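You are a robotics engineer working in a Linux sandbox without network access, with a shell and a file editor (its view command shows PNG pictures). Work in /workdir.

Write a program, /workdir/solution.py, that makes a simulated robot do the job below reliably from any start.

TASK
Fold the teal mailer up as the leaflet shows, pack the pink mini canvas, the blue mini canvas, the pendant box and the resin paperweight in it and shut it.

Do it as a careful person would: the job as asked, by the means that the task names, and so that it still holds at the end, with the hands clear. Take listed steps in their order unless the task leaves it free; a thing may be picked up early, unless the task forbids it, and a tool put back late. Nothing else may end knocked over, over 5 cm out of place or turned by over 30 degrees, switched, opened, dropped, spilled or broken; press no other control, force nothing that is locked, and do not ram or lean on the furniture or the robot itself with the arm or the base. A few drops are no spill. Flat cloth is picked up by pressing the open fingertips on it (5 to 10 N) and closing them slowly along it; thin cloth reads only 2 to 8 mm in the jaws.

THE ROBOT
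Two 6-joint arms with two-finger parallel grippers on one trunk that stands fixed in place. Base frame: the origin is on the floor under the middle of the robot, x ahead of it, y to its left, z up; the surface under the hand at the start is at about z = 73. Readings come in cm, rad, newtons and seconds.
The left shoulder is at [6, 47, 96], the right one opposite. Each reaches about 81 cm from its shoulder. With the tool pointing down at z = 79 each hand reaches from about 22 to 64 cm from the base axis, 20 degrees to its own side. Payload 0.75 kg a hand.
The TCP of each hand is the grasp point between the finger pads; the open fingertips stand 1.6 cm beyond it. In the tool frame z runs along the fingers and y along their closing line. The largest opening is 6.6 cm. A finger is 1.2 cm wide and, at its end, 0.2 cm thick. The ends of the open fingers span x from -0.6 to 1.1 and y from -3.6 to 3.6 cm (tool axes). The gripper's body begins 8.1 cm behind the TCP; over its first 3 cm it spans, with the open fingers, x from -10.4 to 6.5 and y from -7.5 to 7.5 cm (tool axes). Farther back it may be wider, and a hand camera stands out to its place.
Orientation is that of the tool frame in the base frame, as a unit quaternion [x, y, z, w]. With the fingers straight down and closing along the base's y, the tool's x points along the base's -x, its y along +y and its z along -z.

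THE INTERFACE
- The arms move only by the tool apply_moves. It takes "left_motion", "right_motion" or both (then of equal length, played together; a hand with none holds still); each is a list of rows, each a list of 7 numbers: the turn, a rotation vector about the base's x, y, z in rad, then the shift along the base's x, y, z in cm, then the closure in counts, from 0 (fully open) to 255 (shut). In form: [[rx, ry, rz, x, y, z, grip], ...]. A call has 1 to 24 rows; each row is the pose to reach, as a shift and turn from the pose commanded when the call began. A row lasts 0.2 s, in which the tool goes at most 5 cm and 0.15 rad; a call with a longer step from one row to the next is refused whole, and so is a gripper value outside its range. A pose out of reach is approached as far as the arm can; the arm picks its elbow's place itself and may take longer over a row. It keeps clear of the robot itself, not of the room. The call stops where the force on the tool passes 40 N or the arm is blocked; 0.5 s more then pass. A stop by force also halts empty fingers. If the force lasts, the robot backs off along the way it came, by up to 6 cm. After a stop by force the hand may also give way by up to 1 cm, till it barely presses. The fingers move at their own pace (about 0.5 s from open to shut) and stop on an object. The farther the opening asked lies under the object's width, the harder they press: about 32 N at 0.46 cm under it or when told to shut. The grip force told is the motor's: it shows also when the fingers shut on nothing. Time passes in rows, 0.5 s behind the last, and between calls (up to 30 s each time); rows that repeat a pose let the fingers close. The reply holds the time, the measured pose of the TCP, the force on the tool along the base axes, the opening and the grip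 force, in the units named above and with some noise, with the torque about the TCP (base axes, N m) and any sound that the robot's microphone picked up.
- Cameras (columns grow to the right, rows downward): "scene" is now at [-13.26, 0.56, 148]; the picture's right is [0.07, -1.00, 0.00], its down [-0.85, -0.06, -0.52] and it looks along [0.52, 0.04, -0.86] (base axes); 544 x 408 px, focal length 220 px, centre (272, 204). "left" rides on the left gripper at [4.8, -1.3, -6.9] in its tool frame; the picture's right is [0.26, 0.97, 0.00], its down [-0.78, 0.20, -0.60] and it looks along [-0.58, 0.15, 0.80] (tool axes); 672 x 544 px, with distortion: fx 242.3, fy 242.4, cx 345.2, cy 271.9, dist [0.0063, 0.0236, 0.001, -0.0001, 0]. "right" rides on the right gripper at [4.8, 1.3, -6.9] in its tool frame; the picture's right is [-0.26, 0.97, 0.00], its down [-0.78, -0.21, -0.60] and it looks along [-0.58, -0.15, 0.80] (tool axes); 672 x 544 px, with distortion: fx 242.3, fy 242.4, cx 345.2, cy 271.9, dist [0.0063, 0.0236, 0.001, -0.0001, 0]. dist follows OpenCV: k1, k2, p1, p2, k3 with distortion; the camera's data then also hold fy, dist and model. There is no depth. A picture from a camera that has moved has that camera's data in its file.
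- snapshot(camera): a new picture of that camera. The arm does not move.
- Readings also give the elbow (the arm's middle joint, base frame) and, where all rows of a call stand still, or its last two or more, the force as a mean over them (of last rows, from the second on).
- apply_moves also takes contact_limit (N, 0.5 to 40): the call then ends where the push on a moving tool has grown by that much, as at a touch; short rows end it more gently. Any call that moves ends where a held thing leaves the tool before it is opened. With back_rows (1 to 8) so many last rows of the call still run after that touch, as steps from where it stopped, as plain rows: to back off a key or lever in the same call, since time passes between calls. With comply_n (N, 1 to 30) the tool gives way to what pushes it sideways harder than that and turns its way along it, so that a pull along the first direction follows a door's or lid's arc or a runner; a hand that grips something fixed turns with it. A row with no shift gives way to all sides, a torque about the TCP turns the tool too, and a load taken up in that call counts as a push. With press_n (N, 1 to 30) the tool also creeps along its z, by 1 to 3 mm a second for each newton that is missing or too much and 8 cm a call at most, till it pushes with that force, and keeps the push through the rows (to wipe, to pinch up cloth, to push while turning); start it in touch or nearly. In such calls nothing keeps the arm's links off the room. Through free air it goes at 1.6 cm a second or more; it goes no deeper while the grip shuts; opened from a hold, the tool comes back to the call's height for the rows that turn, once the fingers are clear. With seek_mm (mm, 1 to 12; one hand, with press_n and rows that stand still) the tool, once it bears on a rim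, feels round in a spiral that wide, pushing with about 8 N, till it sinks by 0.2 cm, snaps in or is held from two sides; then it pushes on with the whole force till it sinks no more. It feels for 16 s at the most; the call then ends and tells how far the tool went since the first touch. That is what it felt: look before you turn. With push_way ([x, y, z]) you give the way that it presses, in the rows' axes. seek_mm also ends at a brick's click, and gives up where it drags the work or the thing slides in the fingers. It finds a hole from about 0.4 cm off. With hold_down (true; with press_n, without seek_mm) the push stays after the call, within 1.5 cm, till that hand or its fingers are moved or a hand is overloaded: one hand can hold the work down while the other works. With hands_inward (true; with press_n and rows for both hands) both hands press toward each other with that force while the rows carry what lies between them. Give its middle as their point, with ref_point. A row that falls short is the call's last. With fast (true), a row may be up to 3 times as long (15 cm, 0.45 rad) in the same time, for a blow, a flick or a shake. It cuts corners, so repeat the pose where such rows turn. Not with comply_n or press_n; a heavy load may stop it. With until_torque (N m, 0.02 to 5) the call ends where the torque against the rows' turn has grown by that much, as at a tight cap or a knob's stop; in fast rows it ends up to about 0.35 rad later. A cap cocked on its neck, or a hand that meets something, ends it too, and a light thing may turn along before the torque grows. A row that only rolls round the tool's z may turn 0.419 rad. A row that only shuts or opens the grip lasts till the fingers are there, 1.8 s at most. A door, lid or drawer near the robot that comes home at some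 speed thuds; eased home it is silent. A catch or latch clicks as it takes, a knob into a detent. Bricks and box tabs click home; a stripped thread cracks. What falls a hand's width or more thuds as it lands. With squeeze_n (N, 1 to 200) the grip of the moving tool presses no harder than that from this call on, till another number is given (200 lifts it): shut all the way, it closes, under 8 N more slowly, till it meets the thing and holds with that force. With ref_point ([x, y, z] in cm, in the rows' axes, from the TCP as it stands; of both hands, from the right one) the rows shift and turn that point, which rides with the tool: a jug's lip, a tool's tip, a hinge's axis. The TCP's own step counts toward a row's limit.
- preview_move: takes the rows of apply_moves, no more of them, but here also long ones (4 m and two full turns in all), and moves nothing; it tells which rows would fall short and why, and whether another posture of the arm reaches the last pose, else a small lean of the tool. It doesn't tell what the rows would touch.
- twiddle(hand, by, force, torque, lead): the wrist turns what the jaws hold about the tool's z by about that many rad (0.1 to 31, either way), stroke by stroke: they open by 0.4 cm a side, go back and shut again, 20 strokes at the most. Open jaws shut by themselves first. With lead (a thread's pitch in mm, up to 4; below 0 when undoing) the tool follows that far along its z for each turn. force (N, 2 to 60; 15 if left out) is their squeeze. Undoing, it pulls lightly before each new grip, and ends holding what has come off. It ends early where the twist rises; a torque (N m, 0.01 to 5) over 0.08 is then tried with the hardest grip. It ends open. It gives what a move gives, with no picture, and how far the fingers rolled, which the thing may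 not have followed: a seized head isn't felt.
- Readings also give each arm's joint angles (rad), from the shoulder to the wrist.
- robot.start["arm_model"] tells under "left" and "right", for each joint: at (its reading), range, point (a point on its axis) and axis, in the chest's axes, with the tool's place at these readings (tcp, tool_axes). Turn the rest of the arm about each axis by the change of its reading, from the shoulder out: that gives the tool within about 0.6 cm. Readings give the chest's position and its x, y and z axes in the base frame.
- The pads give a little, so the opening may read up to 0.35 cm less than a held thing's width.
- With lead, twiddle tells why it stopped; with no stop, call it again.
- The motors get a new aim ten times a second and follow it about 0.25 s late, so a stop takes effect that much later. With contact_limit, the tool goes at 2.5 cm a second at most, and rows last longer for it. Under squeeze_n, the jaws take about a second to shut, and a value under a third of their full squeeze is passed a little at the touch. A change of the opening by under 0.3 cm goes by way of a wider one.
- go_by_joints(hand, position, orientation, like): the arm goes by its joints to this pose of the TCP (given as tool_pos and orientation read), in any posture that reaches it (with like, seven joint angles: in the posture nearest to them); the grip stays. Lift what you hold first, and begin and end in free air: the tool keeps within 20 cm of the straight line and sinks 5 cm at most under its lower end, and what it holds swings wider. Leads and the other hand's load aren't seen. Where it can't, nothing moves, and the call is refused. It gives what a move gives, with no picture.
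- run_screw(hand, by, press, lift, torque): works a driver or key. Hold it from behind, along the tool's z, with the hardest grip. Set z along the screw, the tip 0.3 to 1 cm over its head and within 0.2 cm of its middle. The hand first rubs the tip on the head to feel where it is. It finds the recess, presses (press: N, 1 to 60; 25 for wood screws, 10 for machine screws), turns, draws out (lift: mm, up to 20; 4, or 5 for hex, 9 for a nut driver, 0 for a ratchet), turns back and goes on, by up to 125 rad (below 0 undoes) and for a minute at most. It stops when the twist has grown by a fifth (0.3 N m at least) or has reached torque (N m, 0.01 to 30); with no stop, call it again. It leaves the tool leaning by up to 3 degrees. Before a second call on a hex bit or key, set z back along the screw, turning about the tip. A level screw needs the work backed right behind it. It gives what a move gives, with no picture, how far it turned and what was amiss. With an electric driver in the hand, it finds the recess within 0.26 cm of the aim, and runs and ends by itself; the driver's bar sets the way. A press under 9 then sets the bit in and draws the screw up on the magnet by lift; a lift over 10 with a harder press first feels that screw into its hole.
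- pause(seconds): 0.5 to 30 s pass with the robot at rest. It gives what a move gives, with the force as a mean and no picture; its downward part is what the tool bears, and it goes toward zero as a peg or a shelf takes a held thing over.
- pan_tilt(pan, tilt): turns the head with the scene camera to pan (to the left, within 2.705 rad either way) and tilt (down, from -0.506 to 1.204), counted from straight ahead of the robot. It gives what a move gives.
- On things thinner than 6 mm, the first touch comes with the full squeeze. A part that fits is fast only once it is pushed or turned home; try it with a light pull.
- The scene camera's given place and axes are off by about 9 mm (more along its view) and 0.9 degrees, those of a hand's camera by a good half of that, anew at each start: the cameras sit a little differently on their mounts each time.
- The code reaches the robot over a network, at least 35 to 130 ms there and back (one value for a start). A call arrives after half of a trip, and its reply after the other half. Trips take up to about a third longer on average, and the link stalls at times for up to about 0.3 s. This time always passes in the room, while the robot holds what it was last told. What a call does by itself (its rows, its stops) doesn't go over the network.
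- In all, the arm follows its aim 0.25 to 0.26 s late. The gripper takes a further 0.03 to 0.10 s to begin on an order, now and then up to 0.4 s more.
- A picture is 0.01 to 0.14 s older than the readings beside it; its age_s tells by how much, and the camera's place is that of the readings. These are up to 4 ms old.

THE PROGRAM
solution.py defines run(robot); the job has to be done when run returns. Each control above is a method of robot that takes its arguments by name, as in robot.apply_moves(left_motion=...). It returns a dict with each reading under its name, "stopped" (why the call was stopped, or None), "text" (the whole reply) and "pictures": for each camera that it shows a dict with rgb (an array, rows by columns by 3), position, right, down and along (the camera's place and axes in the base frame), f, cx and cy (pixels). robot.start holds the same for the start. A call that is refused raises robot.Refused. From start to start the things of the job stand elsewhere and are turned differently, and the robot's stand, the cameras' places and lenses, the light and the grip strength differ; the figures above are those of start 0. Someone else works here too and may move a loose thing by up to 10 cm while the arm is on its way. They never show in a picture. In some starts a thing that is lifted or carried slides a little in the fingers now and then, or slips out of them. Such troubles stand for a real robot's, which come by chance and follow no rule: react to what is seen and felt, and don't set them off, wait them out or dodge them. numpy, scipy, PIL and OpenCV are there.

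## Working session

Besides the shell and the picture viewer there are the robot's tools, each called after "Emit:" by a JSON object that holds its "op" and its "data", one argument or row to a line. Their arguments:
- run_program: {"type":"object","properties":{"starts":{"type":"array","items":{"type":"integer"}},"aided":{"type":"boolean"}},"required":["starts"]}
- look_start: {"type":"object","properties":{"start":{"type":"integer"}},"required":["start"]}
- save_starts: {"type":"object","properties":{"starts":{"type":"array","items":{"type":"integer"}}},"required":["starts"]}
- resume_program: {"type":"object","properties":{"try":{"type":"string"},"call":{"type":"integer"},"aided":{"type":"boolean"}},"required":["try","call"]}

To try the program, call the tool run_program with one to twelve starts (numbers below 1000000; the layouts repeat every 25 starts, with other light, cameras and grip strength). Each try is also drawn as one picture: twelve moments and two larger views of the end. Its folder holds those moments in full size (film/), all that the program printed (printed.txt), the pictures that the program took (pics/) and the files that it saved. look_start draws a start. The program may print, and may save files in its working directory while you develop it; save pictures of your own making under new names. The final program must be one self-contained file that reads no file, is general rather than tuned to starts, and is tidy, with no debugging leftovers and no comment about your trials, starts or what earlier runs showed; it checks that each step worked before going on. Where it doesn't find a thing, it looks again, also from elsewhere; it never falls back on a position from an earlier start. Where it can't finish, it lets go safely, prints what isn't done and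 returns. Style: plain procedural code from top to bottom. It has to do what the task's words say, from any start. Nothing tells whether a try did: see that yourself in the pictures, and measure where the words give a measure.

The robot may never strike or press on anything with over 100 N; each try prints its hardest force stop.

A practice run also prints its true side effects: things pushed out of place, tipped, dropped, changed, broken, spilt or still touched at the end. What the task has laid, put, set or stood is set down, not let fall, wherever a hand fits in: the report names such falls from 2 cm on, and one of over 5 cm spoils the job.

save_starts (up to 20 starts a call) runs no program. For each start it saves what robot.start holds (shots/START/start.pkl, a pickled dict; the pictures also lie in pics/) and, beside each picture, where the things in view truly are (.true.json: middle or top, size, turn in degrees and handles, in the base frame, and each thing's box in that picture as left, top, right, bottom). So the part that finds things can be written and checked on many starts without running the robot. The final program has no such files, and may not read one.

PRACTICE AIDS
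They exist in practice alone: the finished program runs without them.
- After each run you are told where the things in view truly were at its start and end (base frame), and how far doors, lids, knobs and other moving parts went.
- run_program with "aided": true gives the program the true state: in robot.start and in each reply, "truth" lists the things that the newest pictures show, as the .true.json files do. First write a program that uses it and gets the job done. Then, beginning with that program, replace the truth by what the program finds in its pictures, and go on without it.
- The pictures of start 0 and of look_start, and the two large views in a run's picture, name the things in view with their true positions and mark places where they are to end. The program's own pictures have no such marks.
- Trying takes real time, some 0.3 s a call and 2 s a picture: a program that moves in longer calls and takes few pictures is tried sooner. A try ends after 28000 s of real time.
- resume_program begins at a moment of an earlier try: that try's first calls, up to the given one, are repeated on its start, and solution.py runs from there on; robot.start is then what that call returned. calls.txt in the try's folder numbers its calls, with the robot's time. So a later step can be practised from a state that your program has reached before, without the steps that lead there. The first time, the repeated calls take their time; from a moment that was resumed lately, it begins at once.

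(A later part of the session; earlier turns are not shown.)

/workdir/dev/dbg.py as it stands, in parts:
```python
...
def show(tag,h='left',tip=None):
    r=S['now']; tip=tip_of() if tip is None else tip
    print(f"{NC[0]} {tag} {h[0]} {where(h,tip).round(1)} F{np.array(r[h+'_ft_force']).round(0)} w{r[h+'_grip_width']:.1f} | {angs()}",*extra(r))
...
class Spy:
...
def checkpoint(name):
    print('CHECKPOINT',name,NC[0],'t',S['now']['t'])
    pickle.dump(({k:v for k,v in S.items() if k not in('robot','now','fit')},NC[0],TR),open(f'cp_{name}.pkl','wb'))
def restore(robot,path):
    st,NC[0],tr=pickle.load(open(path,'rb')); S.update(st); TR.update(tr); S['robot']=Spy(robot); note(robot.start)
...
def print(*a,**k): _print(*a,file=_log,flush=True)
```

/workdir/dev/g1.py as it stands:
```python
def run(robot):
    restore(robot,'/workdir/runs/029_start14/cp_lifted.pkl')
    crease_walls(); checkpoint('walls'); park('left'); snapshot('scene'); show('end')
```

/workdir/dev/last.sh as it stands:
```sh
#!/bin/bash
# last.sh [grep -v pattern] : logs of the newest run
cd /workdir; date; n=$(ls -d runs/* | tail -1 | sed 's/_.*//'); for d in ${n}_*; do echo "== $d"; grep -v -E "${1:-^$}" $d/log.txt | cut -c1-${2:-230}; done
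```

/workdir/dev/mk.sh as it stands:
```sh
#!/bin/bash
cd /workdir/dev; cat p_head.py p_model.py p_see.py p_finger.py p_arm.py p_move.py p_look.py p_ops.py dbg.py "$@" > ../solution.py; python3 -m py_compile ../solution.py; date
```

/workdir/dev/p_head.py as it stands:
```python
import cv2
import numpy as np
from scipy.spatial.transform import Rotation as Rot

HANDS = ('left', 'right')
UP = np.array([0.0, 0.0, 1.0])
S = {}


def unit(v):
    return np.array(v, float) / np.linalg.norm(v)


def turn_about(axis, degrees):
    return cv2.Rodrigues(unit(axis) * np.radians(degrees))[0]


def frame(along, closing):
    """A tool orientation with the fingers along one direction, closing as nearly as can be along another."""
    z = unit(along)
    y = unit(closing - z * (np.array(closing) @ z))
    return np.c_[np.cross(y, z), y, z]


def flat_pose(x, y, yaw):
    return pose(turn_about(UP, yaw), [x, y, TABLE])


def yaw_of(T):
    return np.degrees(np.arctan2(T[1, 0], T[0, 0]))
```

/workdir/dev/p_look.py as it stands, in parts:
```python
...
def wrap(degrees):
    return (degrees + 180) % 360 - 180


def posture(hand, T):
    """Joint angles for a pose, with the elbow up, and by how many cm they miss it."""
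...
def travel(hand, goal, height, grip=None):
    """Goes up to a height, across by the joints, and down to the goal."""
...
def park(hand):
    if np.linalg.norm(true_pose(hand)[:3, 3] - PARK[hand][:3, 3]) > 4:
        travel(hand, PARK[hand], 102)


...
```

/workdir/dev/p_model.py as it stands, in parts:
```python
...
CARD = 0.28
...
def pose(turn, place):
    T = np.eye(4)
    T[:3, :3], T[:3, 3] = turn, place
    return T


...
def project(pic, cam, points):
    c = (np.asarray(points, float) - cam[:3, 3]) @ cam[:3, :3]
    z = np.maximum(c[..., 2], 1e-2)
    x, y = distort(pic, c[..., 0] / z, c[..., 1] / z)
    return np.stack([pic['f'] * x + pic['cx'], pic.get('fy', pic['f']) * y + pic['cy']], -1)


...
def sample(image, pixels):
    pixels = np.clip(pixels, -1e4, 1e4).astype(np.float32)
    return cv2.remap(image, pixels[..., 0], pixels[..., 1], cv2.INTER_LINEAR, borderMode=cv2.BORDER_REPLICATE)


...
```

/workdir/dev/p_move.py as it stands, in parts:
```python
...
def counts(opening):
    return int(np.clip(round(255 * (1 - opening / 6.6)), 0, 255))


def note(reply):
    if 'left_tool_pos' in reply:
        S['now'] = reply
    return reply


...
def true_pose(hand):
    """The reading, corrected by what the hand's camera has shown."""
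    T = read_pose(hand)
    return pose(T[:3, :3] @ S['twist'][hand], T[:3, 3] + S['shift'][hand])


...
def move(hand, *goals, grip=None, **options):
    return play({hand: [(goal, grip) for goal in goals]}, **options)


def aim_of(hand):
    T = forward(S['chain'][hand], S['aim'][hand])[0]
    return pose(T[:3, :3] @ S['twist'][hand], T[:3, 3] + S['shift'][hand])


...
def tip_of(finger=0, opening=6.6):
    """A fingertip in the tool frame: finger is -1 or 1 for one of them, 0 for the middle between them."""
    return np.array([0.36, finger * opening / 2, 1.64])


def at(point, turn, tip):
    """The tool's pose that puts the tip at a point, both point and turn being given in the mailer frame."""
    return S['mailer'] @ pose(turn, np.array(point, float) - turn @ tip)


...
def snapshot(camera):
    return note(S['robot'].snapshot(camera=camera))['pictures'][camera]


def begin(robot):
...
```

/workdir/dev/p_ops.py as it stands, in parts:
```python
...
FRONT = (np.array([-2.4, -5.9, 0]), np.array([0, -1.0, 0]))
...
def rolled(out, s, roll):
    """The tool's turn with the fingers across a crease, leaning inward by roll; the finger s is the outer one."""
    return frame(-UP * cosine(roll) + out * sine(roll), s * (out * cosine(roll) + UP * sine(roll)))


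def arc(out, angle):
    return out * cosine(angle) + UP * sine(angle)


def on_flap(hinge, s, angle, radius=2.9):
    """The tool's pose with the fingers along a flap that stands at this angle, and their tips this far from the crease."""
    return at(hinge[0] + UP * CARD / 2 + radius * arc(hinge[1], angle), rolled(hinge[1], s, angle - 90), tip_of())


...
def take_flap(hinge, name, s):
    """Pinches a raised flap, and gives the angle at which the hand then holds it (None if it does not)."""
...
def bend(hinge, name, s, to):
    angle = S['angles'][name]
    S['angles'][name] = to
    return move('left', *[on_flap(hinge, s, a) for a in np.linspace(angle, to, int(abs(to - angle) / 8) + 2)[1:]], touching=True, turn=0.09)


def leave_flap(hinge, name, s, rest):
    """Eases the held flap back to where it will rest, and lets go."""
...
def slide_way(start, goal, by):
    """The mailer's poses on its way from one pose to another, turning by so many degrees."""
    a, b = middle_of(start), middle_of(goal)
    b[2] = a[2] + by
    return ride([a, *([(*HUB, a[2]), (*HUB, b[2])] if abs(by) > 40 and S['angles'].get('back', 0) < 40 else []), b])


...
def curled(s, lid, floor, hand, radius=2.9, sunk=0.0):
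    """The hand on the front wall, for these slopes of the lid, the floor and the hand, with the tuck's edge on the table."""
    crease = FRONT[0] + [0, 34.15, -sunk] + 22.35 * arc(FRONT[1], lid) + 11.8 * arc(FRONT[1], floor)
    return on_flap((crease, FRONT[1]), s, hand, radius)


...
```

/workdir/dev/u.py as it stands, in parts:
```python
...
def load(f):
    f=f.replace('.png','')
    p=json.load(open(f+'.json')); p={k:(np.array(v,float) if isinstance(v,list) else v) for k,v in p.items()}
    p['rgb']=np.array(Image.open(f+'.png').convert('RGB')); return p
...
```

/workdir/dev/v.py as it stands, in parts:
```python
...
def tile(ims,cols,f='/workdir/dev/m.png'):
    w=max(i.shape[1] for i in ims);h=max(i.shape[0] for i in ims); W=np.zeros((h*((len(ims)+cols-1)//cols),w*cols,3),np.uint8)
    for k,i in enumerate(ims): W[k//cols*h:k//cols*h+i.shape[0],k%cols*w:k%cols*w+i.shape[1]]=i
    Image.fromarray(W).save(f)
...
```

View /workdir/dev/m.png

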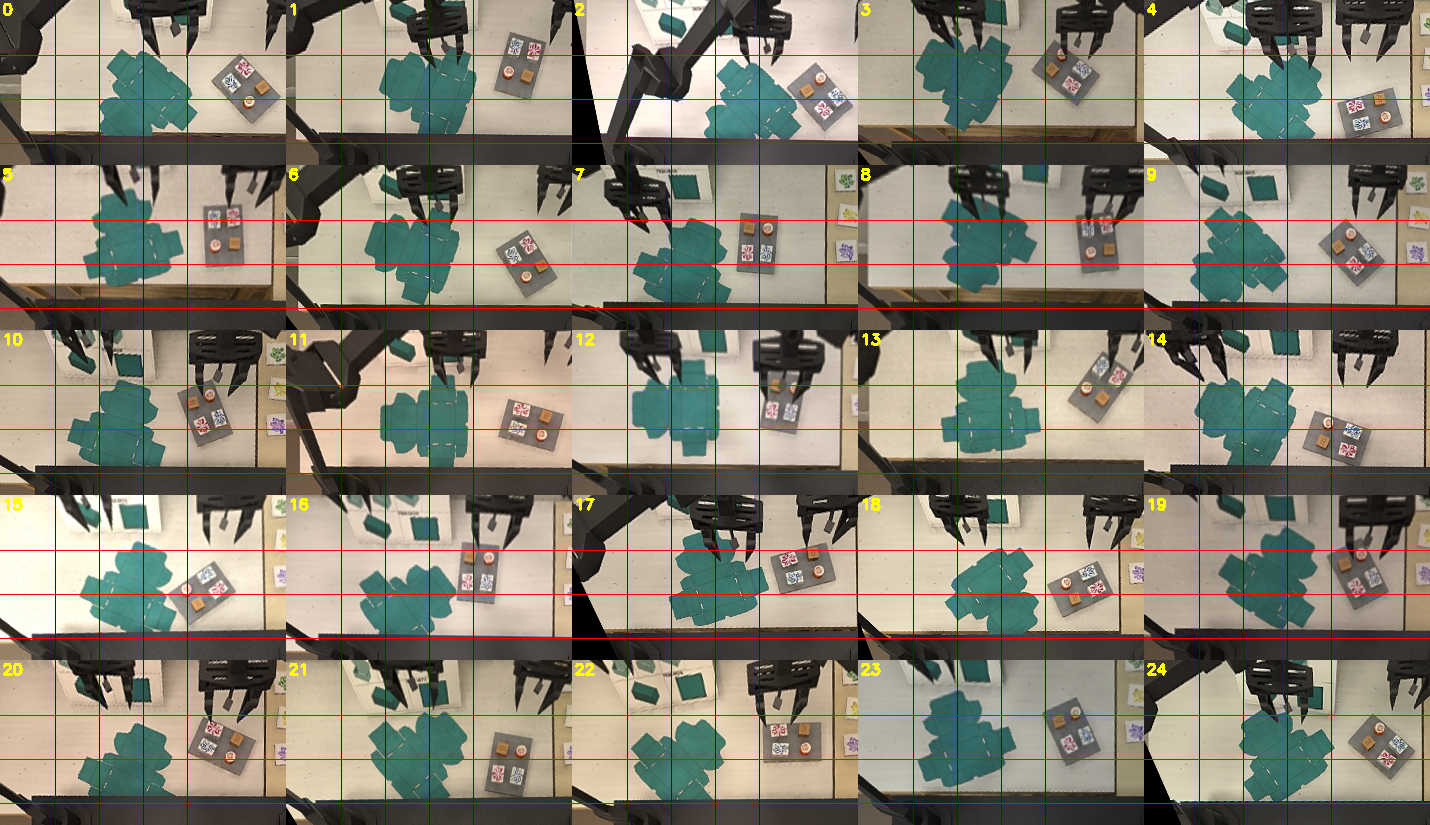

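```bash
cd /workdir/dev; python - <<'E'
s=open('p_ops.py').read()
i=s.index('DEEP = ')
s=s[:i]+'''def curled(s, lid, floor, hand, x=FRONT[0][0], radius=2.9, sunk=0.0):
    """The hand on the front wall, for these slopes of the lid, the floor and the hand, with the tuck's edge on the table."""
    crease = np.array([x, 28.25, -sunk]) + 22.35 * arc(FRONT[1], lid) + 11.8 * arc(FRONT[1], floor)
    return on_flap((crease, FRONT[1]), s, hand, radius)


def slide_fingers(poses):
    """Opens the jaws a little, slides them along the card and shuts them again."""
    move('left', aim_of('left'), aim_of('left'), grip=counts(3.0), touching=True)
    move('left', *poses[:-1], step=1.8, touching=True)
    move('left', *[poses[-1]] * 3, grip=255, touching=True)


def crease_walls():
    """Stands the blank up by its front wall, takes hold of the floor and folds it over the back crease. Then bends the front wall far over."""
    start = S['mailer']
    goal = min(flat_pose(40.5, 36, 0), flat_pose(40.5, 50, 180), key=lambda M: abs(wrap(yaw_of(M) - yaw_of(start))))
    turn = wrap(yaw_of(goal) - yaw_of(start))
    s = 1 if rolled(FRONT[1], 1, 0)[:, 0] @ goal[0, :3] < 0 else -1
    x = -12.3 * np.sign(goal[0, 0])

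    def deep(lid, floor, hand=0, sunk=0.0):
        return curled(s, lid, floor, floor + hand, x, -3.0, sunk) if not hand else \\
            at(np.array([x, 28.25, 0]) + 22.35 * arc(FRONT[1], lid) + 8.8 * arc(FRONT[1], floor), rolled(FRONT[1], s, floor + hand - 90), tip_of())

    if take_flap(FRONT, 'front', s) is None:
        return False
    grasp = np.linalg.inv(start) @ on_flap(FRONT, s, 52)
    move('left', *[M @ grasp for M in slide_way(start, goal, turn)], touching=True)
    S['mailer'] = goal
    snapshot('scene'); show('there')
    move('left', *[curled(s, a, a, max(48, a + 15)) for a in (0, 10, 20, 30, 40, 50, 60, 70, 80, 86)], touching=True)
    snapshot('scene'); show('stood')
    slide_fingers([curled(s, 86, 86, 101, x, 2.0), deep(86, 86, 10), deep(86, 86)])
    snapshot('left'); snapshot('scene'); show('deep')
    move('left', *[deep(a, a) for a in (80, 70, 60, 50, 40, 30, 20)], touching=True)
    show('laid')
    move('left', deep(5, 25), *[deep(0, a, 0, 0.2) for a in range(33, 94, 10)], touching=True, step=2.5)
    snapshot('scene'); show('90')
    move('left', *[deep(0, a, 0, 0.2) for a in range(103, 154, 10)], touching=True, step=2.5)
    snapshot('scene'); show('153')
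    move('left', *[deep(0, a) for a in range(143, 80, -10)], touching=True, step=2.5)
    show('83')
    slide_fingers([deep(0, 80, 10), curled(s, 0, 80, 95, x, 2.0), curled(s, 0, 80, 95), curled(s, 0, 80, 95)])
    snapshot('scene'); show('shallow')
    checkpoint('shallow')
    move('left', *[curled(s, 0, a, max(55, a + 12)) for a in range(70, -1, -10)], touching=True, step=2.5)
    snapshot('scene'); show('down')
    S['angles'].update(front=55, back=78)
    bend(FRONT, 'front', s, 143)
    show('front')
    leave_flap(FRONT, 'front', s, 72)
'''
open('p_ops.py','w').write(s)
E
./mk.sh g1.py
```

```text
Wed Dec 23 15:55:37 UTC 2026
```

Emit:
{"op": "resume_program", "data": {
  "try": "029_start14",
  "call": 48,
  "aided": true
}}

```text
start 14: the program ran to its end; ended at 122 s after 33 calls; force stops 0; side effects: none; picture: runs/033_start14/film.png
truly, at the start (base frame, cm): teal mailer middle [38.6, 31.0, 73.1], turned -27.0 degrees; pink mini canvas middle [28.1, -7.0, 74.9], turned -15.0 degrees; teal mailer inside top [38.8, 31.3, 73.3], turned -27.0 degrees; blue mini canvas middle [36.0, -9.1, 74.9], turned -22.0 degrees; pendant box middle [31.6, 3.4, 75.0], turned -25.0 degrees; resin paperweight middle [39.5, 1.3, 75.0], turned -19.0 degrees; order board middle [33.8, -2.6, 73.5], turned -19.0 degrees; teal mailer left outer wall middle [27.3, 36.8, 73.1], turned to -0.0 degrees (shut 90.0, open 0.0); teal mailer back wall middle [42.6, 38.8, 73.1], turned to -0.0 degrees (shut 90.0, open 0.0); teal mailer front wall middle [34.6, 23.2, 73.1], turned to 0.0 degrees (shut 90.0, open 0.0); teal mailer left wall top middle [24.4, 38.3, 73.1], turned to -0.0 degrees (shut 90.0, open 0.0); teal mailer left back ear middle [31.8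, 44.2, 73.1], turned to 0.0 degrees (shut 90.0, open 0.0); teal mailer left front ear middle [23.9, 28.8, 73.1], turned to -0.0 degrees (shut 90.0, open 0.0); teal mailer left inner wall middle [21.6, 39.7, 73.1], turned to 0.0 degrees (shut 90.0, open 0.0); teal mailer right outer wall middle [50.0, 25.2, 73.1], turned to -0.0 degrees (shut 90.0, open 0.0); teal mailer lid middle [46.6, 46.5, 73.1], turned to -0.0 degrees (shut 90.0, open 0.0)
truly, at the end (base frame, cm): teal mailer middle [36.8, 58.0, 73.2], turned -55.0 degrees; pink mini canvas middle [28.1, -7.0, 74.9], turned -15.0 degrees; teal mailer inside top [37.1, 58.2, 73.3], turned -55.0 degrees; blue mini canvas middle [36.0, -9.1, 74.9], turned -22.0 degrees; pendant box middle [31.6, 3.4, 75.0], turned -25.0 degrees; resin paperweight middle [39.5, 1.3, 75.0], turned -19.0 degrees; order board middle [33.8, -2.6, 73.5], turned -19.0 degrees; teal mailer front wall middle [29.8, 53.0, 74.2], turned to 21.2 degrees (shut 90.0, open 0.0); teal mailer left front ear middle [22.8, 62.9, 74.1], turned to -1.4 degrees (shut 90.0, open 0.0); teal mailer left outer wall middle [29.4, 68.4, 73.2], turned to -0.0 degrees (shut 90.0, open 0.0); teal mailer left wall top middle [27.5, 71.0, 73.2], turned to 0.9 degrees (shut 90.0, open 0.0); teal mailer left back ear middle [36.8, 72.8, 73.2], turned to 0.3 degrees (shut 90.0, open 0.0); teal mailer back wall middle [44.0, 63.1, 73.2], turned to 0.1 degrees (shut 90.0, open 0.0); teal mailer left inner wall middle [25.7, 73.6, 73.2], turned to 0.9 degrees (shut 90.0, open 0.0); teal mailer right front ear middle [36.9, 43.2, 74.1], turned to -1.0 degrees (shut 90.0, open 0.0); teal mailer right outer wall middle [44.2, 47.6, 73.2], turned to 0.3 degrees (shut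 90.0, open 0.0)
truly, parts that move: teal mailer left outer wall turns from 90 (shut) to 0 (open) degrees: -0 at the start, -0 to 0.2 on the way, -0 at the end; teal mailer back wall turns from 90 (shut) to 0 (open) degrees: -0 at the start, -0 to 1 on the way, 0.1 at the end; teal mailer front wall turns from 90 (shut) to 0 (open) degrees: 0 at the start, 0 to 45.6 on the way, 21.2 at the end; teal mailer left wall top turns from 90 (shut) to 0 (open) degrees: -0 at the start, -0 to 0.9 on the way, 0.9 at the end; teal mailer left back ear turns from 90 (shut) to 0 (open) degrees: 0 at the start, 0 to 0.4 on the way, 0.3 at the end; teal mailer left front ear turns from 90 (shut) to 0 (open) degrees: -0 at the start, -1.4 to -0 on the way, -1.4 at the end; teal mailer left inner wall turns from 90 (shut) to 0 (open) degrees: 0 at the start, 0 to 0.9 on the way, 0.9 at the end; teal mailer right outer wall turns from 90 (shut) to 0 (open) degrees: -0 at the start, -0.2 to 0.3 on the way, 0.3 at the end
```

```bash
cd /workdir; dev/last.sh '^$' 200
```

```text
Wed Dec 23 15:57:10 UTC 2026
== runs/033_start14
50 look0 l ok 250/312 err [ 0.52 -1.04] -1.5 front=22(23) 0.1s
54 taken l [-2.3 -8.   2.4] F[-3.  0. 11.] w0.2 | [42.9, 35.2, 73.1] y-24 t0 front=41
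56 there l [-1.6 -8.1  2.5] F[-8.  9.  8.] w0.3 | [40.8, 36.8, 73.1] y0 t0 front=46
58 stood l [-2.2 26.1 37. ] F[-11.  -8.  -7.] w0.2 | [41.4, 62.1, 101.2] y3 t82 front=21
63 deep l [-11.9  25.8  31.8] F[8. 6. 5.] w0.0 | [36.8, 58.0, 73.2] y-55 t0 front=21 heard: thud
64 laid l [-12.   -0.8  11.2] F[-5.  9.  4.] w0.0 | [36.8, 58.0, 73.2] y-55 t0 front=21
66 90 l [-12.1   5.9   9.4] F[10. -4. -3.] w0.0 | [36.8, 58.0, 73.2] y-55 t0 front=21
68 153 l [-12.3  13.    4.3] F[-5. -6.  4.] w0.0 | [36.8, 58.0, 73.2] y-55 t0 front=21
69 83 l [-12.4   4.7   9.2] F[-9.  5. -0.] w0.0 | [36.8, 58.0, 73.2] y-55 t0 front=21
73 shallow l [-2.1  3.9 14.5] F[-7.  0.  1.] w0.0 | [36.8, 58.0, 73.2] y-55 t0 front=21
CHECKPOINT shallow 73 t 102.7
75 down l [-2.2 -7.6  2.3] F[-8.  7.  4.] w0.0 | [36.8, 58.0, 73.2] y-55 t0 front=21
76 front l [-2.6 -4.   1.9] F[-8. -1.  6.] w0.0 | [36.8, 58.0, 73.2] y-55 t0 front=21
CHECKPOINT walls 79 t 117.7
81 end l [-9.5 26.  29.8] F[11.  5.  5.] w4.0 | [36.8, 58.0, 73.2] y-55 t0 front=21
```

```bash
cd /workdir/dev
cat > off.py <<'E'
import pickle
for f in 'p_head p_model p_see p_finger p_arm p_move p_look p_ops'.split(): exec(open(f'/workdir/dev/{f}.py').read())
np.set_printoptions(precision=2,suppress=True,linewidth=200)
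def cp(path):
    st,_,tr=pickle.load(open('/workdir/runs/'+path+'.pkl','rb')); S.update(st); return tr
E
python - <<'E'
exec(open('off.py').read())
cp('029_start14/cp_lifted')
print(np.degrees(S['chain']['left']['range']).T, S['chain']['left']['axes'], S['chain']['left']['points'])
def tilted(s,lid,floor,beta,r=-2.0):
    crease=np.array([0,28.25,0])+22.35*arc(FRONT[1],lid)+(11.8+r)*arc(FRONT[1],floor)
    return at(crease,rolled(FRONT[1],s,floor-90)@turn_about([0,1,0],beta),tip_of())
for M in (flat_pose(36,30,0),flat_pose(40,36,0),flat_pose(36,50,180)):
  S['mailer']=M
  s = 1 if rolled(FRONT[1], 1, 0)[:, 0] @ M[0, :3] < 0 else -1
  for beta in (0,22,-22):
    T=tilted(s,0,90,beta); print(M[:2,3],beta,'camera up' if T[2,0]>0.01 else '')
    for l,f in ((86,86),(70,70),(20,20),(0,25),(0,90),(0,153)):
        q,m=posture('left',tilted(s,l,f,beta)); print('   ',l,f,np.degrees(q).round(0),round(m,2))
E
```

```text
[[-175. -104.    2. -175. -105. -175.]
 [ 175.   70.  178.  175.  126.  175.]] [[ 0.    0.   -1.  ]
 [ 0.43  0.9   0.  ]
 [ 0.43  0.9   0.  ]
 [-0.89  0.42  0.19]
 [ 0.43  0.9  -0.  ]
 [ 0.01 -0.    1.  ]] [[  6.01  46.99  91.19]
 [  6.01  46.99  95.99]
 [  8.03  46.03 126.49]
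 [ 25.79  37.63 122.75]
 [ 34.67  33.43 120.88]
 [ 34.57  33.46 110.41]]
[36. 30.] 0 
    86 86 [-13. -10. 100.  -6.  88. -12.] 0.0
    70 70 [ 15.  -9. 105. -22.  89.  16.] 0.0
    20 20 [ 53.  51.  80. -39. 111.  61.] 0.0
    0 25 [ 53.  58.  77. -36. 104.  64.] 0.0
    0 90 [ 21.   8. 124.  -3.  47.  24.] 0.0
    0 153 [-29.  38. 120.  54.  72. -70.] 0.0
[36. 30.] 22 camera up
    86 86 [-10.   5.  85. -10. 109. -11.] 0.0
    70 70 [ 11.   6.  91. -17. 109.  13.] 0.0
    20 20 [ 45.  59.  65. -28. 126.  59.] 0.0
    0 25 [ 45.  66.  60. -24. 119.  61.] 0.0
    0 90 [ 17.  22. 107.   4.  72.  15.] 0.0
    0 153 [-22.  45. 104.  39.  87. -58.] 0.0
[36. 30.] -22 
    86 86 [-17. -24. 116.   1.  65. -18.] 0.0
    70 70 [ 18. -24. 121. -29.  68.  23.] 0.0
    20 20 [ 60.  44.  97. -51.  98.  68.] 0.0
    0 25 [ 60.  52.  94. -49.  91.  73.] 0.0
    0 90 [ 28.  -0. 141. -33.  24.  58.] 0.0
    0 153 [-35.  36. 136.  77.  65. -92.] 0.0
[40. 36.] 0 
    86 86 [-21.   1.  88.  -5.  88. -20.] 0.0
    70 70 [  3.  -3.  99. -22.  85.   5.] 0.0
    20 20 [ 45.  48.  86. -45. 105.  58.] 0.0
    0 25 [ 45.  56.  83. -42.  98.  62.] 0.0
    0 90 [ 10.  12. 119.  -3.  48.  12.] 0.0
    0 153 [-34.  44. 104.  48.  80. -63.] 0.0
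[40. 36.] 22 camera up
    86 86 [-17.  16.  70. -13. 112. -19.] 0.0
    70 70 [  2.  12.  82. -21. 108.   3.] 0.0
    20 20 [ 37.  57.  68. -35. 121.  54.] 0.0
    0 25 [ 38.  64.  64. -30. 114.  56.] 0.0
    0 90 [  8.  26. 101.   1.  75.   8.] 0.0
    0 153 [-27.  52.  87.  35.  96. -54.] 0.0
[40. 36.] -22 
    86 86 [-26. -13. 106.   5.  64. -28.] 0.0
    70 70 [  3. -18. 117. -25.  60.   8.] 0.0
    20 20 [ 51.  41. 104. -59.  91.  68.] 0.0
    0 25 [ 51.  49. 101. -57.  84.  74.] 0.0
    0 90 [ 13.   2. 137. -21.  20.  32.] 0.0
    0 153 [-39.  39. 122.  68.  69. -81.] 0.0
[36. 50.] 0 
    86 86 [36.  3. 85.  1. 90. 37.] 0.0
    70 70 [ 14.  -9. 104.  17.  80.  12.] 0.0
    20 20 [-40.  36. 110.  46.  91. -64.] 0.0
    0 25 [-40.  44. 108.  44.  82. -68.] 0.0
    0 90 [  7.   5. 129.  -3.  45.   9.] 0.0
    0 153 [ 46.  48.  97. -40.  91.  67.] 0.0
[36. 50.] 22 camera up
    86 86 [ 30.  17.  69.  13. 111.  32.] 0.0
    70 70 [ 12.   6.  89.  21. 102.   9.] 0.0
    20 20 [-32.  43.  95.  34. 104. -58.] 0.0
    0 25 [-32.  51.  92.  31.  96. -60.] 0.0
    0 90 [  5.  19. 111.  -0.  71.   6.] 0.0
    0 153 [ 38.  56.  82. -27. 105.  60.] 0.0
[36. 50.] -22 
    86 86 [ 45.  -9. 101. -16.  70.  50.] 0.0
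    70 70 [ 20. -23. 120.   9.  56.  22.] 0.0
    20 20 [-47.  30. 126.  62.  80. -76.] 0.0
    0 25 [-47.  40. 123.  62.  72. -84.] 0.0
    0 90 [  9.  -4. 146. -20.  17.  28.] 0.0
    0 153 [ 54.  44. 113. -55.  80.  81.] 0.0
```

```bash
cd /workdir/dev; python - <<'E'
s=open('p_ops.py').read()
i=s.index('def curled')
s=s[:i]+'''def curled(s, lid, floor, hand, radius=2.9, lean=0, sunk=0.0):
    """The hand on the front wall, for these slopes of the lid, the floor and the hand, with the tuck's edge on the table.
    With a radius below zero the fingertips are on the floor panel. A lean lifts the hand's camera off the card's edge."""
    out = FRONT[1]
    crease = FRONT[0] + [0, 34.15, CARD / 2 - sunk] + 22.35 * arc(out, lid) + 11.8 * arc(out, floor)
    return at(crease + radius * arc(out, hand if radius > 0 else floor), rolled(out, s, hand - 90) @ turn_about([0, 1, 0], lean), tip_of())


def slide_fingers(poses):
    """Opens the jaws a little, slides them along the card and shuts them again."""
    move('left', aim_of('left'), aim_of('left'), grip=counts(1.8), touching=True)
    move('left', *poses[:-1], step=1.2, turn=0.08, touching=True)
    move('left', *[poses[-1]] * 3, grip=255, touching=True)


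def crease_walls():
    """Stands the blank up by its front wall, takes hold of the floor and folds it over the back crease. Then bends the front wall far over."""
    start = S['mailer']
    goal = min(flat_pose(38, 36, 0), flat_pose(38, 50, 180), key=lambda M: abs(wrap(yaw_of(M) - yaw_of(start))))
    turn = wrap(yaw_of(goal) - yaw_of(start))
    s = 1 if rolled(FRONT[1], 1, 0)[:, 0] @ goal[0, :3] < 0 else -1

    def deep(lid, floor, hand=0, sunk=0.0):
        return curled(s, lid, floor, floor + hand, -2.5, 22, sunk)

    if take_flap(FRONT, 'front', s) is None:
        return False
    grasp = np.linalg.inv(start) @ on_flap(FRONT, s, 52)
    move('left', *[M @ grasp for M in slide_way(start, goal, turn)], touching=True)
    S['mailer'] = goal
    snapshot('scene'); show('there')
    move('left', *[curled(s, a, a, max(48, a + 15)) for a in (0, 10, 20, 30, 40, 50, 60, 70, 80, 86)], touching=True)
    show('stood')
    slide_fingers([curled(s, 86, 86, 100, 0.5, 22), deep(86, 86, 10), deep(86, 86, 4)])
    snapshot('left'); snapshot('scene'); show('deep')
    move('left', *[deep(a, a) for a in (80, 70, 60, 50, 40, 30, 20)], touching=True)
    show('laid')
    move('left', deep(5, 25), *[deep(0, a, 0, 0.2) for a in range(33, 54, 10)], touching=True, step=2.5)
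    snapshot('scene'); show('53')
    move('left', *[deep(0, a, 0, 0.2) for a in range(63, 94, 10)], touching=True, step=2.5)
    snapshot('scene'); show('93')
    move('left', *[deep(0, a, 0, 0.2) for a in range(103, 154, 10)], touching=True, step=2.5)
    snapshot('scene'); show('153')
    move('left', *[deep(0, a) for a in range(143, 80, -10)], touching=True, step=2.5)
    show('83')
    slide_fingers([deep(0, 80, 10), curled(s, 0, 80, 95, 0.5, 22), curled(s, 0, 80, 95), curled(s, 0, 80, 95)])
    snapshot('scene'); show('shallow')
    checkpoint('shallow')
    move('left', *[curled(s, 0, a, max(55, a + 12)) for a in range(70, -1, -10)], touching=True, step=2.5)
    snapshot('scene'); show('down')
    S['angles'].update(front=55, back=78)
    bend(FRONT, 'front', s, 143)
    show('front')
    leave_flap(FRONT, 'front', s, 72)
'''
open('p_ops.py','w').write(s)
E
./mk.sh g1.py
```

```text
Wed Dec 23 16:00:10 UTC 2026
```

Emit:
{"op": "resume_program", "data": {
  "try": "029_start14",
  "call": 48,
  "aided": true
}}

```text
start 14: the program ran to its end; ended at 123 s after 34 calls; force stops 0; side effects: none; picture: runs/034_start14/film.png
truly, at the start (base frame, cm): teal mailer middle [38.6, 31.0, 73.1], turned -27.0 degrees; pink mini canvas middle [28.1, -7.0, 74.9], turned -15.0 degrees; teal mailer inside top [38.8, 31.3, 73.3], turned -27.0 degrees; blue mini canvas middle [36.0, -9.1, 74.9], turned -22.0 degrees; pendant box middle [31.6, 3.4, 75.0], turned -25.0 degrees; resin paperweight middle [39.5, 1.3, 75.0], turned -19.0 degrees; order board middle [33.8, -2.6, 73.5], turned -19.0 degrees; teal mailer left outer wall middle [27.3, 36.8, 73.1], turned to -0.0 degrees (shut 90.0, open 0.0); teal mailer back wall middle [42.6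, 38.8, 73.1], turned to -0.0 degrees (shut 90.0, open 0.0); teal mailer front wall middle [34.6, 23.2, 73.1], turned to 0.0 degrees (shut 90.0, open 0.0); teal mailer left wall top middle [24.4, 38.3, 73.1], turned to -0.0 degrees (shut 90.0, open 0.0); teal mailer left back ear middle [31.8, 44.2, 73.1], turned to 0.0 degrees (shut 90.0, open 0.0); teal mailer left front ear middle [23.9, 28.8, 73.1], turned to -0.0 degrees (shut 90.0, open 0.0); teal mailer left inner wall middle [21.6, 39.7, 73.1], turned to 0.0 degrees (shut 90.0, open 0.0); teal mailer right outer wall middle [50.0, 25.2, 73.1], turned to -0.0 degrees (shut 90.0, open 0.0); teal mailer lid middle [46.6, 46.5, 73.1], turned to -0.0 degrees (shut 90.0, open 0.0)
truly, at the end (base frame, cm): teal mailer middle [39.0, 36.4, 73.1], turned 4.0 degrees; pink mini canvas middle [28.1, -7.0, 74.9], turned -15.0 degrees; teal mailer inside top [38.9, 36.8, 73.3], turned 4.0 degrees; blue mini canvas middle [36.0, -9.1, 74.9], turned -22.0 degrees; pendant box middle [31.6, 3.4, 75.0], turned -25.0 degrees; resin paperweight middle [39.5, 1.3, 75.0], turned -19.0 degrees; teal mailer tuck flap middle [37.6, 54.4, 88.8], turned to 1.0 degrees (shut 90.0, open 0.0); teal mailer left lid wing middle [27.2, 48.6, 82.3], turned to 0.5 degrees (shut 90.0, open 0.0); order board middle [33.8, -2.6, 73.5], turned -19.0 degrees; teal mailer lid middle [38.0, 49.4, 82.2], turned to 0.9 degrees (shut 90.0, open 0.0); teal mailer right lid wing middle [48.8, 50.3, 82.4], turned to 1.3 degrees (shut 90.0, open 0.0); teal mailer back wall middle [38.4, 44.1, 75.4], turned to 51.4 degrees (shut 90.0, open 0.0); teal mailer left back ear middle [26.3, 43.1, 75.4], turned to 1.3 degrees (shut 90.0, open 0.0); teal mailer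 right back ear middle [50.4, 44.9, 75.3], turned to 1.0 degrees (shut 90.0, open 0.0); teal mailer left outer wall middle [26.3, 35.5, 73.2], turned to 1.6 degrees (shut 90.0, open 0.0); teal mailer left wall top middle [23.0, 35.2, 73.3], turned to -1.2 degrees (shut 90.0, open 0.0)
truly, parts that move: teal mailer left outer wall turns from 90 (shut) to 0 (open) degrees: -0 at the start, -7.8 to 15.8 on the way, 1.6 at the end; teal mailer back wall turns from 90 (shut) to 0 (open) degrees: -0 at the start, -0 to 138.7 on the way, 51.4 at the end; teal mailer front wall turns from 90 (shut) to 0 (open) degrees: 0 at the start, 0 to 137.5 on the way, 70.5 at the end; teal mailer left wall top turns from 90 (shut) to 0 (open) degrees: -0 at the start, -1.3 to 11 on the way, -1.2 at the end; teal mailer left back ear turns from 90 (shut) to 0 (open) degrees: 0 at the start, -8.9 to 1.4 on the way, 1.3 at the end; teal mailer left front ear turns from 90 (shut) to 0 (open) degrees: -0 at the start, -3.2 to -0 on the way, -1.4 at the end; teal mailer left inner wall turns from 90 (shut) to 0 (open) degrees: 0 at the start, -1.2 to 10.4 on the way, -0.9 at the end; teal mailer right outer wall turns from 90 (shut) to 0 (open) degrees: -0 at the start, -4.1 to 1.3 on the way, 0 at the end
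```

```bash
cd /workdir; dev/last.sh '^$' 200
```

```text
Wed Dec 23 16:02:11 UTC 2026
== runs/034_start14
50 look0 l ok 250/312 err [ 0.52 -1.04] -1.5 front=22(23) 0.1s
54 taken l [-2.3 -8.   2.4] F[ 1. -5. 10.] w0.2 | [42.8, 35.2, 73.1] y-24 t0 front=42
56 there l [-1.6 -8.   2.5] F[-7.  9.  6.] w0.3 | [38.2, 36.8, 73.1] y0 t0 front=46
57 stood l [-2.2 26.2 37.1] F[-9. -8. -8.] w0.2 | [38.9, 62.0, 101.3] y3 t83 front=21 outerL=-8
62 deep l [-1.8 25.7 32.1] F[15.  6.  7.] w0.3 | [39.8, 61.7, 101.0] y-1 t87 back=5 front=12 outerL=-7
63 laid l [-2.3 -1.3 11.1] F[-10.  10.   4.] w0.2 | [38.4, 39.2, 82.8] y4 t19 front=8 innerL=3 outerL=8 topL=4
65 53 l [-2.1 -0.1  7.7] F[ 14. -10.   0.] w0.4 | [38.5, 39.6, 78.3] y4 t39 back=28 front=18 innerL=10 outerL=16 topL=11
67 93 l [-2.3  5.8 10.1] F[10. -3.  8.] w0.5 | [39.1, 42.8, 79.4] y6 t79 back=77 bearR=2 front=18 innerL=9 lid=2 outerL=12 topL=10
69 153 l [-2.6 14.   5.3] F[-11.   1.  22.] w0.2 | [40.0, 46.4, 77.3] y2 t154 back=139 bearR=-3 front=7
70 83 l [-1.7  4.3 10.1] F[-9.  1.  9.] w0.2 | [39.7, 40.7, 79.3] y1 t84 back=82 front=7 outerR=-4
74 shallow l [-2.2  3.8 15. ] F[13. -2. -1.] w0.3 | [39.5, 41.1, 78.9] y4 t74 back=73 front=22 outerL=2
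CHECKPOINT shallow 74 t 102.7
76 down l [-2.4 -7.7  2.7] F[-7.  7. 11.] w0.3 | [39.0, 37.4, 73.1] y0 t0 back=60 front=46 outerL=2
77 front l [-2.5 -4.1  2.2] F[-8. -2. 10.] w0.3 | [40.2, 35.6, 73.2] y6 t1 back=36 fearL=-3 fearR=-2 front=138 outerL=2
CHECKPOINT walls 80 t 118.4
82 end l [-7.  25.9 29.5] F[10.  5.  5.] w4.1 | [39.0, 36.4, 73.1] y4 t0 back=51 outerL=2
```

```bash
cd /workdir/dev; tail -12 ../runs/034_start14/calls.txt | cut -c1-150
cat > g2.py <<'E'
def run(robot):
    restore(robot,'/workdir/runs/034_start14/cp_shallow.pkl'); s=1 if rolled(FRONT[1], 1, 0)[:, 0] @ S['mailer'][0, :3] < 0 else -1
    move('left', *[curled(s,0,a,h,sunk=0.3) for a,h in ((90,105),(100,115),(112,125),(125,135),(140,142))], touching=True, step=2.5)
    snapshot('scene'); show('140')
    move('left', *[curled(s,0,a,h,sunk=0.3) for a,h in ((152,145),(164,145),(175,145),(175,145),(175,145))], touching=True, step=2.5)
    snapshot('scene'); show('175')
    move('left', *[curled(s,0,a,h) for a,h in ((160,145),(140,142),(120,130),(100,112),(88,100))], touching=True, step=2.5)
    show('88')
    move('left', *[curled(s, 0, a, max(55, a + 12)) for a in range(70, -1, -10)], touching=True, step=2.5)
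    snapshot('scene'); show('down'); checkpoint('down')
    S['angles'].update(front=55, back=78)
    for a in (100,115,130,145):
        bend(FRONT, 'front', s, a); show('front')
    leave_flap(FRONT, 'front', s, 72)
    checkpoint('walls'); park('left'); snapshot('scene'); show('end')
E
./mk.sh g2.py
```

```text
71 98.7 s apply_moves
72 101.3 s apply_moves
73 102.7 s apply_moves
74 102.7 s snapshot
75 105.7 s apply_moves
76 105.8 s snapshot
77 111.2 s apply_moves
78 115.4 s apply_moves
79 117.4 s apply_moves
80 118.4 s apply_moves
81 122.6 s apply_moves
82 122.7 s snapshot
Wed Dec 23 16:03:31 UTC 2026
```

Emit:
{"op": "resume_program", "data": {
  "try": "034_start14",
  "call": 74,
  "aided": true
}}

```text
start 14: the program ran to its end; ended at 133 s after 16 calls; force stops 0; side effects: none; picture: runs/035_start14/film.png
truly, at the start (base frame, cm): teal mailer middle [38.6, 31.0, 73.1], turned -27.0 degrees; pink mini canvas middle [28.1, -7.0, 74.9], turned -15.0 degrees; teal mailer inside top [38.8, 31.3, 73.3], turned -27.0 degrees; blue mini canvas middle [36.0, -9.1, 74.9], turned -22.0 degrees; pendant box middle [31.6, 3.4, 75.0], turned -25.0 degrees; resin paperweight middle [39.5, 1.3, 75.0], turned -19.0 degrees; order board middle [33.8, -2.6, 73.5], turned -19.0 degrees; teal mailer left outer wall middle [27.3, 36.8, 73.1], turned to -0.0 degrees (shut 90.0, open 0.0); teal mailer back wall middle [42.6, 38.8, 73.1], turned to -0.0 degrees (shut 90.0, open 0.0); teal mailer front wall middle [34.6, 23.2, 73.1], turned to 0.0 degrees (shut 90.0, open 0.0); teal mailer left wall top middle [24.4, 38.3, 73.1], turned to -0.0 degrees (shut 90.0, open 0.0); teal mailer left back ear middle [31.8, 44.2, 73.1], turned to 0.0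 degrees (shut 90.0, open 0.0); teal mailer left front ear middle [23.9, 28.8, 73.1], turned to -0.0 degrees (shut 90.0, open 0.0); teal mailer left inner wall middle [21.6, 39.7, 73.1], turned to 0.0 degrees (shut 90.0, open 0.0); teal mailer right outer wall middle [50.0, 25.2, 73.1], turned to -0.0 degrees (shut 90.0, open 0.0); teal mailer lid middle [46.6, 46.5, 73.1], turned to -0.0 degrees (shut 90.0, open 0.0)
truly, at the end (base frame, cm): teal mailer middle [39.0, 36.4, 73.1], turned 4.0 degrees; pink mini canvas middle [28.1, -7.0, 74.9], turned -15.0 degrees; teal mailer inside top [39.0, 36.8, 73.3], turned 4.0 degrees; blue mini canvas middle [36.0, -9.1, 74.9], turned -22.0 degrees; pendant box middle [31.6, 3.4, 75.0], turned -25.0 degrees; resin paperweight middle [39.5, 1.3, 75.0], turned -19.0 degrees; teal mailer tuck flap middle [37.9, 50.6, 90.9], turned to 0.7 degrees (shut 90.0, open 0.0); teal mailer left lid wing middle [27.3, 47.0, 83.2], turned to 0.5 degrees (shut 90.0, open 0.0); teal mailer lid middle [38.1, 47.8, 83.1], turned to 17.7 degrees (shut 90.0, open 0.0); order board middle [33.8, -2.6, 73.5], turned -19.0 degrees; teal mailer right lid wing middle [48.9, 48.6, 83.3], turned to 1.3 degrees (shut 90.0, open 0.0); teal mailer back wall middle [38.4, 44.1, 75.5], turned to 52.1 degrees (shut 90.0, open 0.0); teal mailer left back ear middle [26.3, 43.1, 75.3], turned to 0.2 degrees (shut 90.0, open 0.0); teal mailer right back ear middle [50.5, 44.9, 75.3], turned to 0.1 degrees (shut 90.0, open 0.0); teal mailer left outer wall middle [26.3, 35.5, 73.2], turned to 1.5 degrees (shut 90.0, open 0.0); teal mailer left wall top middle [23.0, 35.2, 73.3], turned to -1.0 degrees (shut 90.0, open 0.0)
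truly, parts that move: teal mailer left outer wall turns from 90 (shut) to 0 (open) degrees: -0 at the start, -7.8 to 15.8 on the way, 1.5 at the end; teal mailer back wall turns from 90 (shut) to 0 (open) degrees: -0 at the start, -0 to 140 on the way, 52.1 at the end; teal mailer front wall turns from 90 (shut) to 0 (open) degrees: 0 at the start, -24.8 to 138 on the way, 72.1 at the end; teal mailer left wall top turns from 90 (shut) to 0 (open) degrees: -0 at the start, -1.2 to 11 on the way, -1 at the end; teal mailer left back ear turns from 90 (shut) to 0 (open) degrees: 0 at the start, -8.9 to 0.6 on the way, 0.2 at the end; teal mailer left front ear turns from 90 (shut) to 0 (open) degrees: -0 at the start, -3.6 to -0 on the way, -1.4 at the end; teal mailer left inner wall turns from 90 (shut) to 0 (open) degrees: 0 at the start, -1.2 to 10.4 on the way, -0.6 at the end; teal mailer right outer wall turns from 90 (shut) to 0 (open) degrees: -0 at the start, -4.1 to 1.3 on the way, 0 at the end
```

```bash
cd /workdir; dev/last.sh '^$' 200
```

```text
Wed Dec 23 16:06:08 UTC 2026
== runs/035_start14
76 140 l [-2.4 16.4  9.6] F[-7. -6.  7.] w0.3 | [40.8, 45.4, 77.3] y4 t136 back=135 front=12
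78 175 l [-2.3 19.4  2.8] F[-5. -4. 11.] w0.6 | [41.2, 46.4, 76.6] y4 t171 back=140 front=-25 lid=49 outerL=2
79 88 l [-2.2  5.8 15.3] F[ 3.  1. -5.] w0.3 | [39.9, 39.8, 79.2] y4 t103 back=100 lid=19 outerL=2
81 down l [-2.1 -7.4  2.7] F[-6.  8.  9.] w0.3 | [38.8, 37.9, 73.1] y2 t0 back=64 front=45 lid=18 outerL=2
CHECKPOINT down 81 t 113.6
82 front l [-2.2 -5.6  3.7] F[ 7. -1.  3.] w0.4 | [39.2, 36.9, 73.1] y4 t0 back=65 front=89 lid=19 outerL=2
83 front l [-2.4 -4.8  3.2] F[-0.  3. 15.] w0.3 | [39.6, 36.0, 73.1] y5 t0 back=66 front=112 lid=19 outerL=2
84 front l [-2.6 -4.4  2.6] F[ 2. -1.  6.] w0.3 | [39.7, 35.7, 73.2] y6 t0 back=56 fearL=-2 front=127 lid=18 outerL=2
85 front l [-2.6 -4.1  2.2] F[-8. -0. 12.] w0.3 | [40.1, 35.7, 73.2] y7 t1 back=30 fearL=-4 fearR=-3 front=138 lid=18 outerL=2
CHECKPOINT walls 88 t 128.6
90 end l [-6.7 25.5 29.6] F[10.  4.  4.] w4.0 | [39.0, 36.4, 73.1] y4 t0 back=52 lid=18 outerL=2
```

```bash
cd /workdir/dev
cat > h1.py <<'E'
def run(robot):
    begin(Spy(robot)); note(robot.start)
    cam=pose(frame([0,-1,-0.1],[0,0.1,-1]),[38,16,104])
    travel('left',cam@np.linalg.inv(S['mount']['left']),104)
    out=[]
    for yaw,g in ((0,0),(45,0),(90,0),(90,255),(-90,120),(0,255)):
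        move('right',pose(turn_about(UP,yaw)@frame(-UP,[0,1,0]),[38,-10,95]),grip=g); move('right',aim_of('right'),aim_of('right'))
        pic=snapshot('left'); out.append((pic,true_pose('left')@S['mount']['left'],true_pose('right'),S['now']['right_grip_width']))
    pickle.dump(out,open('hand.pkl','wb'))
E
./mk.sh h1.py
```

```text
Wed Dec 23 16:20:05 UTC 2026
```

Emit:
{"op": "run_program", "data": {
  "starts": [14]
}}

```text
start 14: the program ran to its end; ended at 39 s after 22 calls; force stops 0; side effects: none; picture: runs/036_start14/film.png
truly, at the start (base frame, cm): teal mailer middle [38.6, 31.0, 73.1], turned -27.0 degrees; pink mini canvas middle [28.1, -7.0, 74.9], turned -15.0 degrees; teal mailer inside top [38.8, 31.3, 73.3], turned -27.0 degrees; blue mini canvas middle [36.0, -9.1, 74.9], turned -22.0 degrees; pendant box middle [31.6, 3.4, 75.0], turned -25.0 degrees; resin paperweight middle [39.5, 1.3, 75.0], turned -19.0 degrees; order board middle [33.8, -2.6, 73.5], turned -19.0 degrees; teal mailer left outer wall middle [27.3, 36.8, 73.1], turned to -0.0 degrees (shut 90.0, open 0.0); teal mailer back wall middle [42.6, 38.8, 73.1], turned to -0.0 degrees (shut 90.0, open 0.0); teal mailer front wall middle [34.6, 23.2, 73.1], turned to 0.0 degrees (shut 90.0, open 0.0); teal mailer left wall top middle [24.4, 38.3, 73.1], turned to -0.0 degrees (shut 90.0, open 0.0); teal mailer left back ear middle [31.8, 44.2, 73.1], turned to 0.0 degrees (shut 90.0, open 0.0); teal mailer left front ear middle [23.9, 28.8, 73.1], turned to -0.0 degrees (shut 90.0, open 0.0); teal mailer left inner wall middle [21.6, 39.7, 73.1], turned to 0.0 degrees (shut 90.0, open 0.0); teal mailer right outer wall middle [50.0, 25.2, 73.1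], turned to -0.0 degrees (shut 90.0, open 0.0); teal mailer lid middle [46.6, 46.5, 73.1], turned to -0.0 degrees (shut 90.0, open 0.0)
truly, at the end (base frame, cm): teal mailer middle [38.6, 31.0, 73.1], turned -27.0 degrees; pink mini canvas middle [28.1, -7.0, 74.9], turned -15.0 degrees; teal mailer inside top [38.8, 31.3, 73.3], turned -27.0 degrees; blue mini canvas middle [36.0, -9.1, 74.9], turned -22.0 degrees; pendant box middle [31.6, 3.4, 75.0], turned -25.0 degrees; resin paperweight middle [39.5, 1.3, 75.0], turned -19.0 degrees; order board middle [33.8, -2.6, 73.5], turned -19.0 degrees; teal mailer right front ear middle [45.4, 17.7, 73.1], turned to -0.0 degrees (shut 90.0, open 0.0); teal mailer front wall middle [34.6, 23.2, 73.1], turned to 0.0 degrees (shut 90.0, open 0.0); teal mailer right outer wall middle [50.0, 25.2, 73.1], turned to -0.0 degrees (shut 90.0, open 0.0); teal mailer right inner wall middle [55.7, 22.2, 73.1], turned to 0.0 degrees (shut 90.0, open 0.0); teal mailer left front ear middle [23.9, 28.8, 73.1], turned to -0.0 degrees (shut 90.0, open 0.0); teal mailer right back ear middle [53.3, 33.2, 73.1], turned to 0.0 degrees (shut 90.0, open 0.0); teal mailer back wall middle [42.6, 38.8, 73.1], turned to -0.0 degrees (shut 90.0, open 0.0); teal mailer left outer wall middle [27.3, 36.8, 73.1], turned to -0.0 degrees (shut 90.0, open 0.0); teal mailer left wall top middle [24.4, 38.3, 73.1], turned to -0.0 degrees (shut 90.0, open 0.0)
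truly, parts that move: teal mailer left outer wall turns from 90 (shut) to 0 (open) degrees: -0 at the start, -0 to -0 on the way, -0 at the end; teal mailer back wall turns from 90 (shut) to 0 (open) degrees: -0 at the start, -0 to -0 on the way, -0 at the end; teal mailer front wall turns from 90 (shut) to 0 (open) degrees: 0 at the start, 0 to 0 on the way, 0 at the end; teal mailer left wall top turns from 90 (shut) to 0 (open) degrees: -0 at the start, -0 to -0 on the way, -0 at the end; teal mailer left back ear turns from 90 (shut) to 0 (open) degrees: 0 at the start, 0 to 0 on the way, 0 at the end; teal mailer left front ear turns from 90 (shut) to 0 (open) degrees: -0 at the start, -0 to -0 on the way, -0 at the end; teal mailer left inner wall turns from 90 (shut) to 0 (open) degrees: 0 at the start, 0 to 0 on the way, 0 at the end; teal mailer right outer wall turns from 90 (shut) to 0 (open) degrees: -0 at the start, -0 to -0 on the way, -0 at the end
```

```bash
cd /workdir/dev; ./last.sh; cat > hs.py <<'E'
from v import *
import glob
out=pickle.load(open(sorted(glob.glob('../runs/*/hand.pkl'))[-1],'rb'))
ims=[]
for pic,cam,T,w in out:
    # orthographic-ish: resample on the plane through the tool axis facing the camera
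    c=np.linalg.inv(T)@cam; d=c[:3,3]*[1,1,0]; d/=np.linalg.norm(d); h=np.cross([0,0,1.],d)
    a,z=np.meshgrid(np.arange(-14,14,1/16),np.arange(-22,4,1/16))
    uv=project(pic,c,a[...,None]*h+z[...,None]*np.array([0,0,1.]))
    im=(255*(sample(pic['rgb'],uv)/255.)**0.6).astype(np.uint8).copy()
    for k in range(-12,13,2): cv2.line(im,((k+14)*16,0),((k+14)*16,416),(255,0,0) if k==0 else (120,120,255),1) if k%4==0 else 0
    for k in range(-20,4,4): cv2.line(im,(0,(k+22)*16),(448,(k+22)*16),(255,0,0) if k==0 else (120,120,255),1)
    cv2.putText(im,f'right={h.round(1)} cam={c[:3,3].round(0)}',(2,410),0,0.42,(0,0,0)); ims.append(im)
tile(ims,3)
E
python hs.py
```

```text
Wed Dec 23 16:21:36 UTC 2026
== runs/036_start14
```

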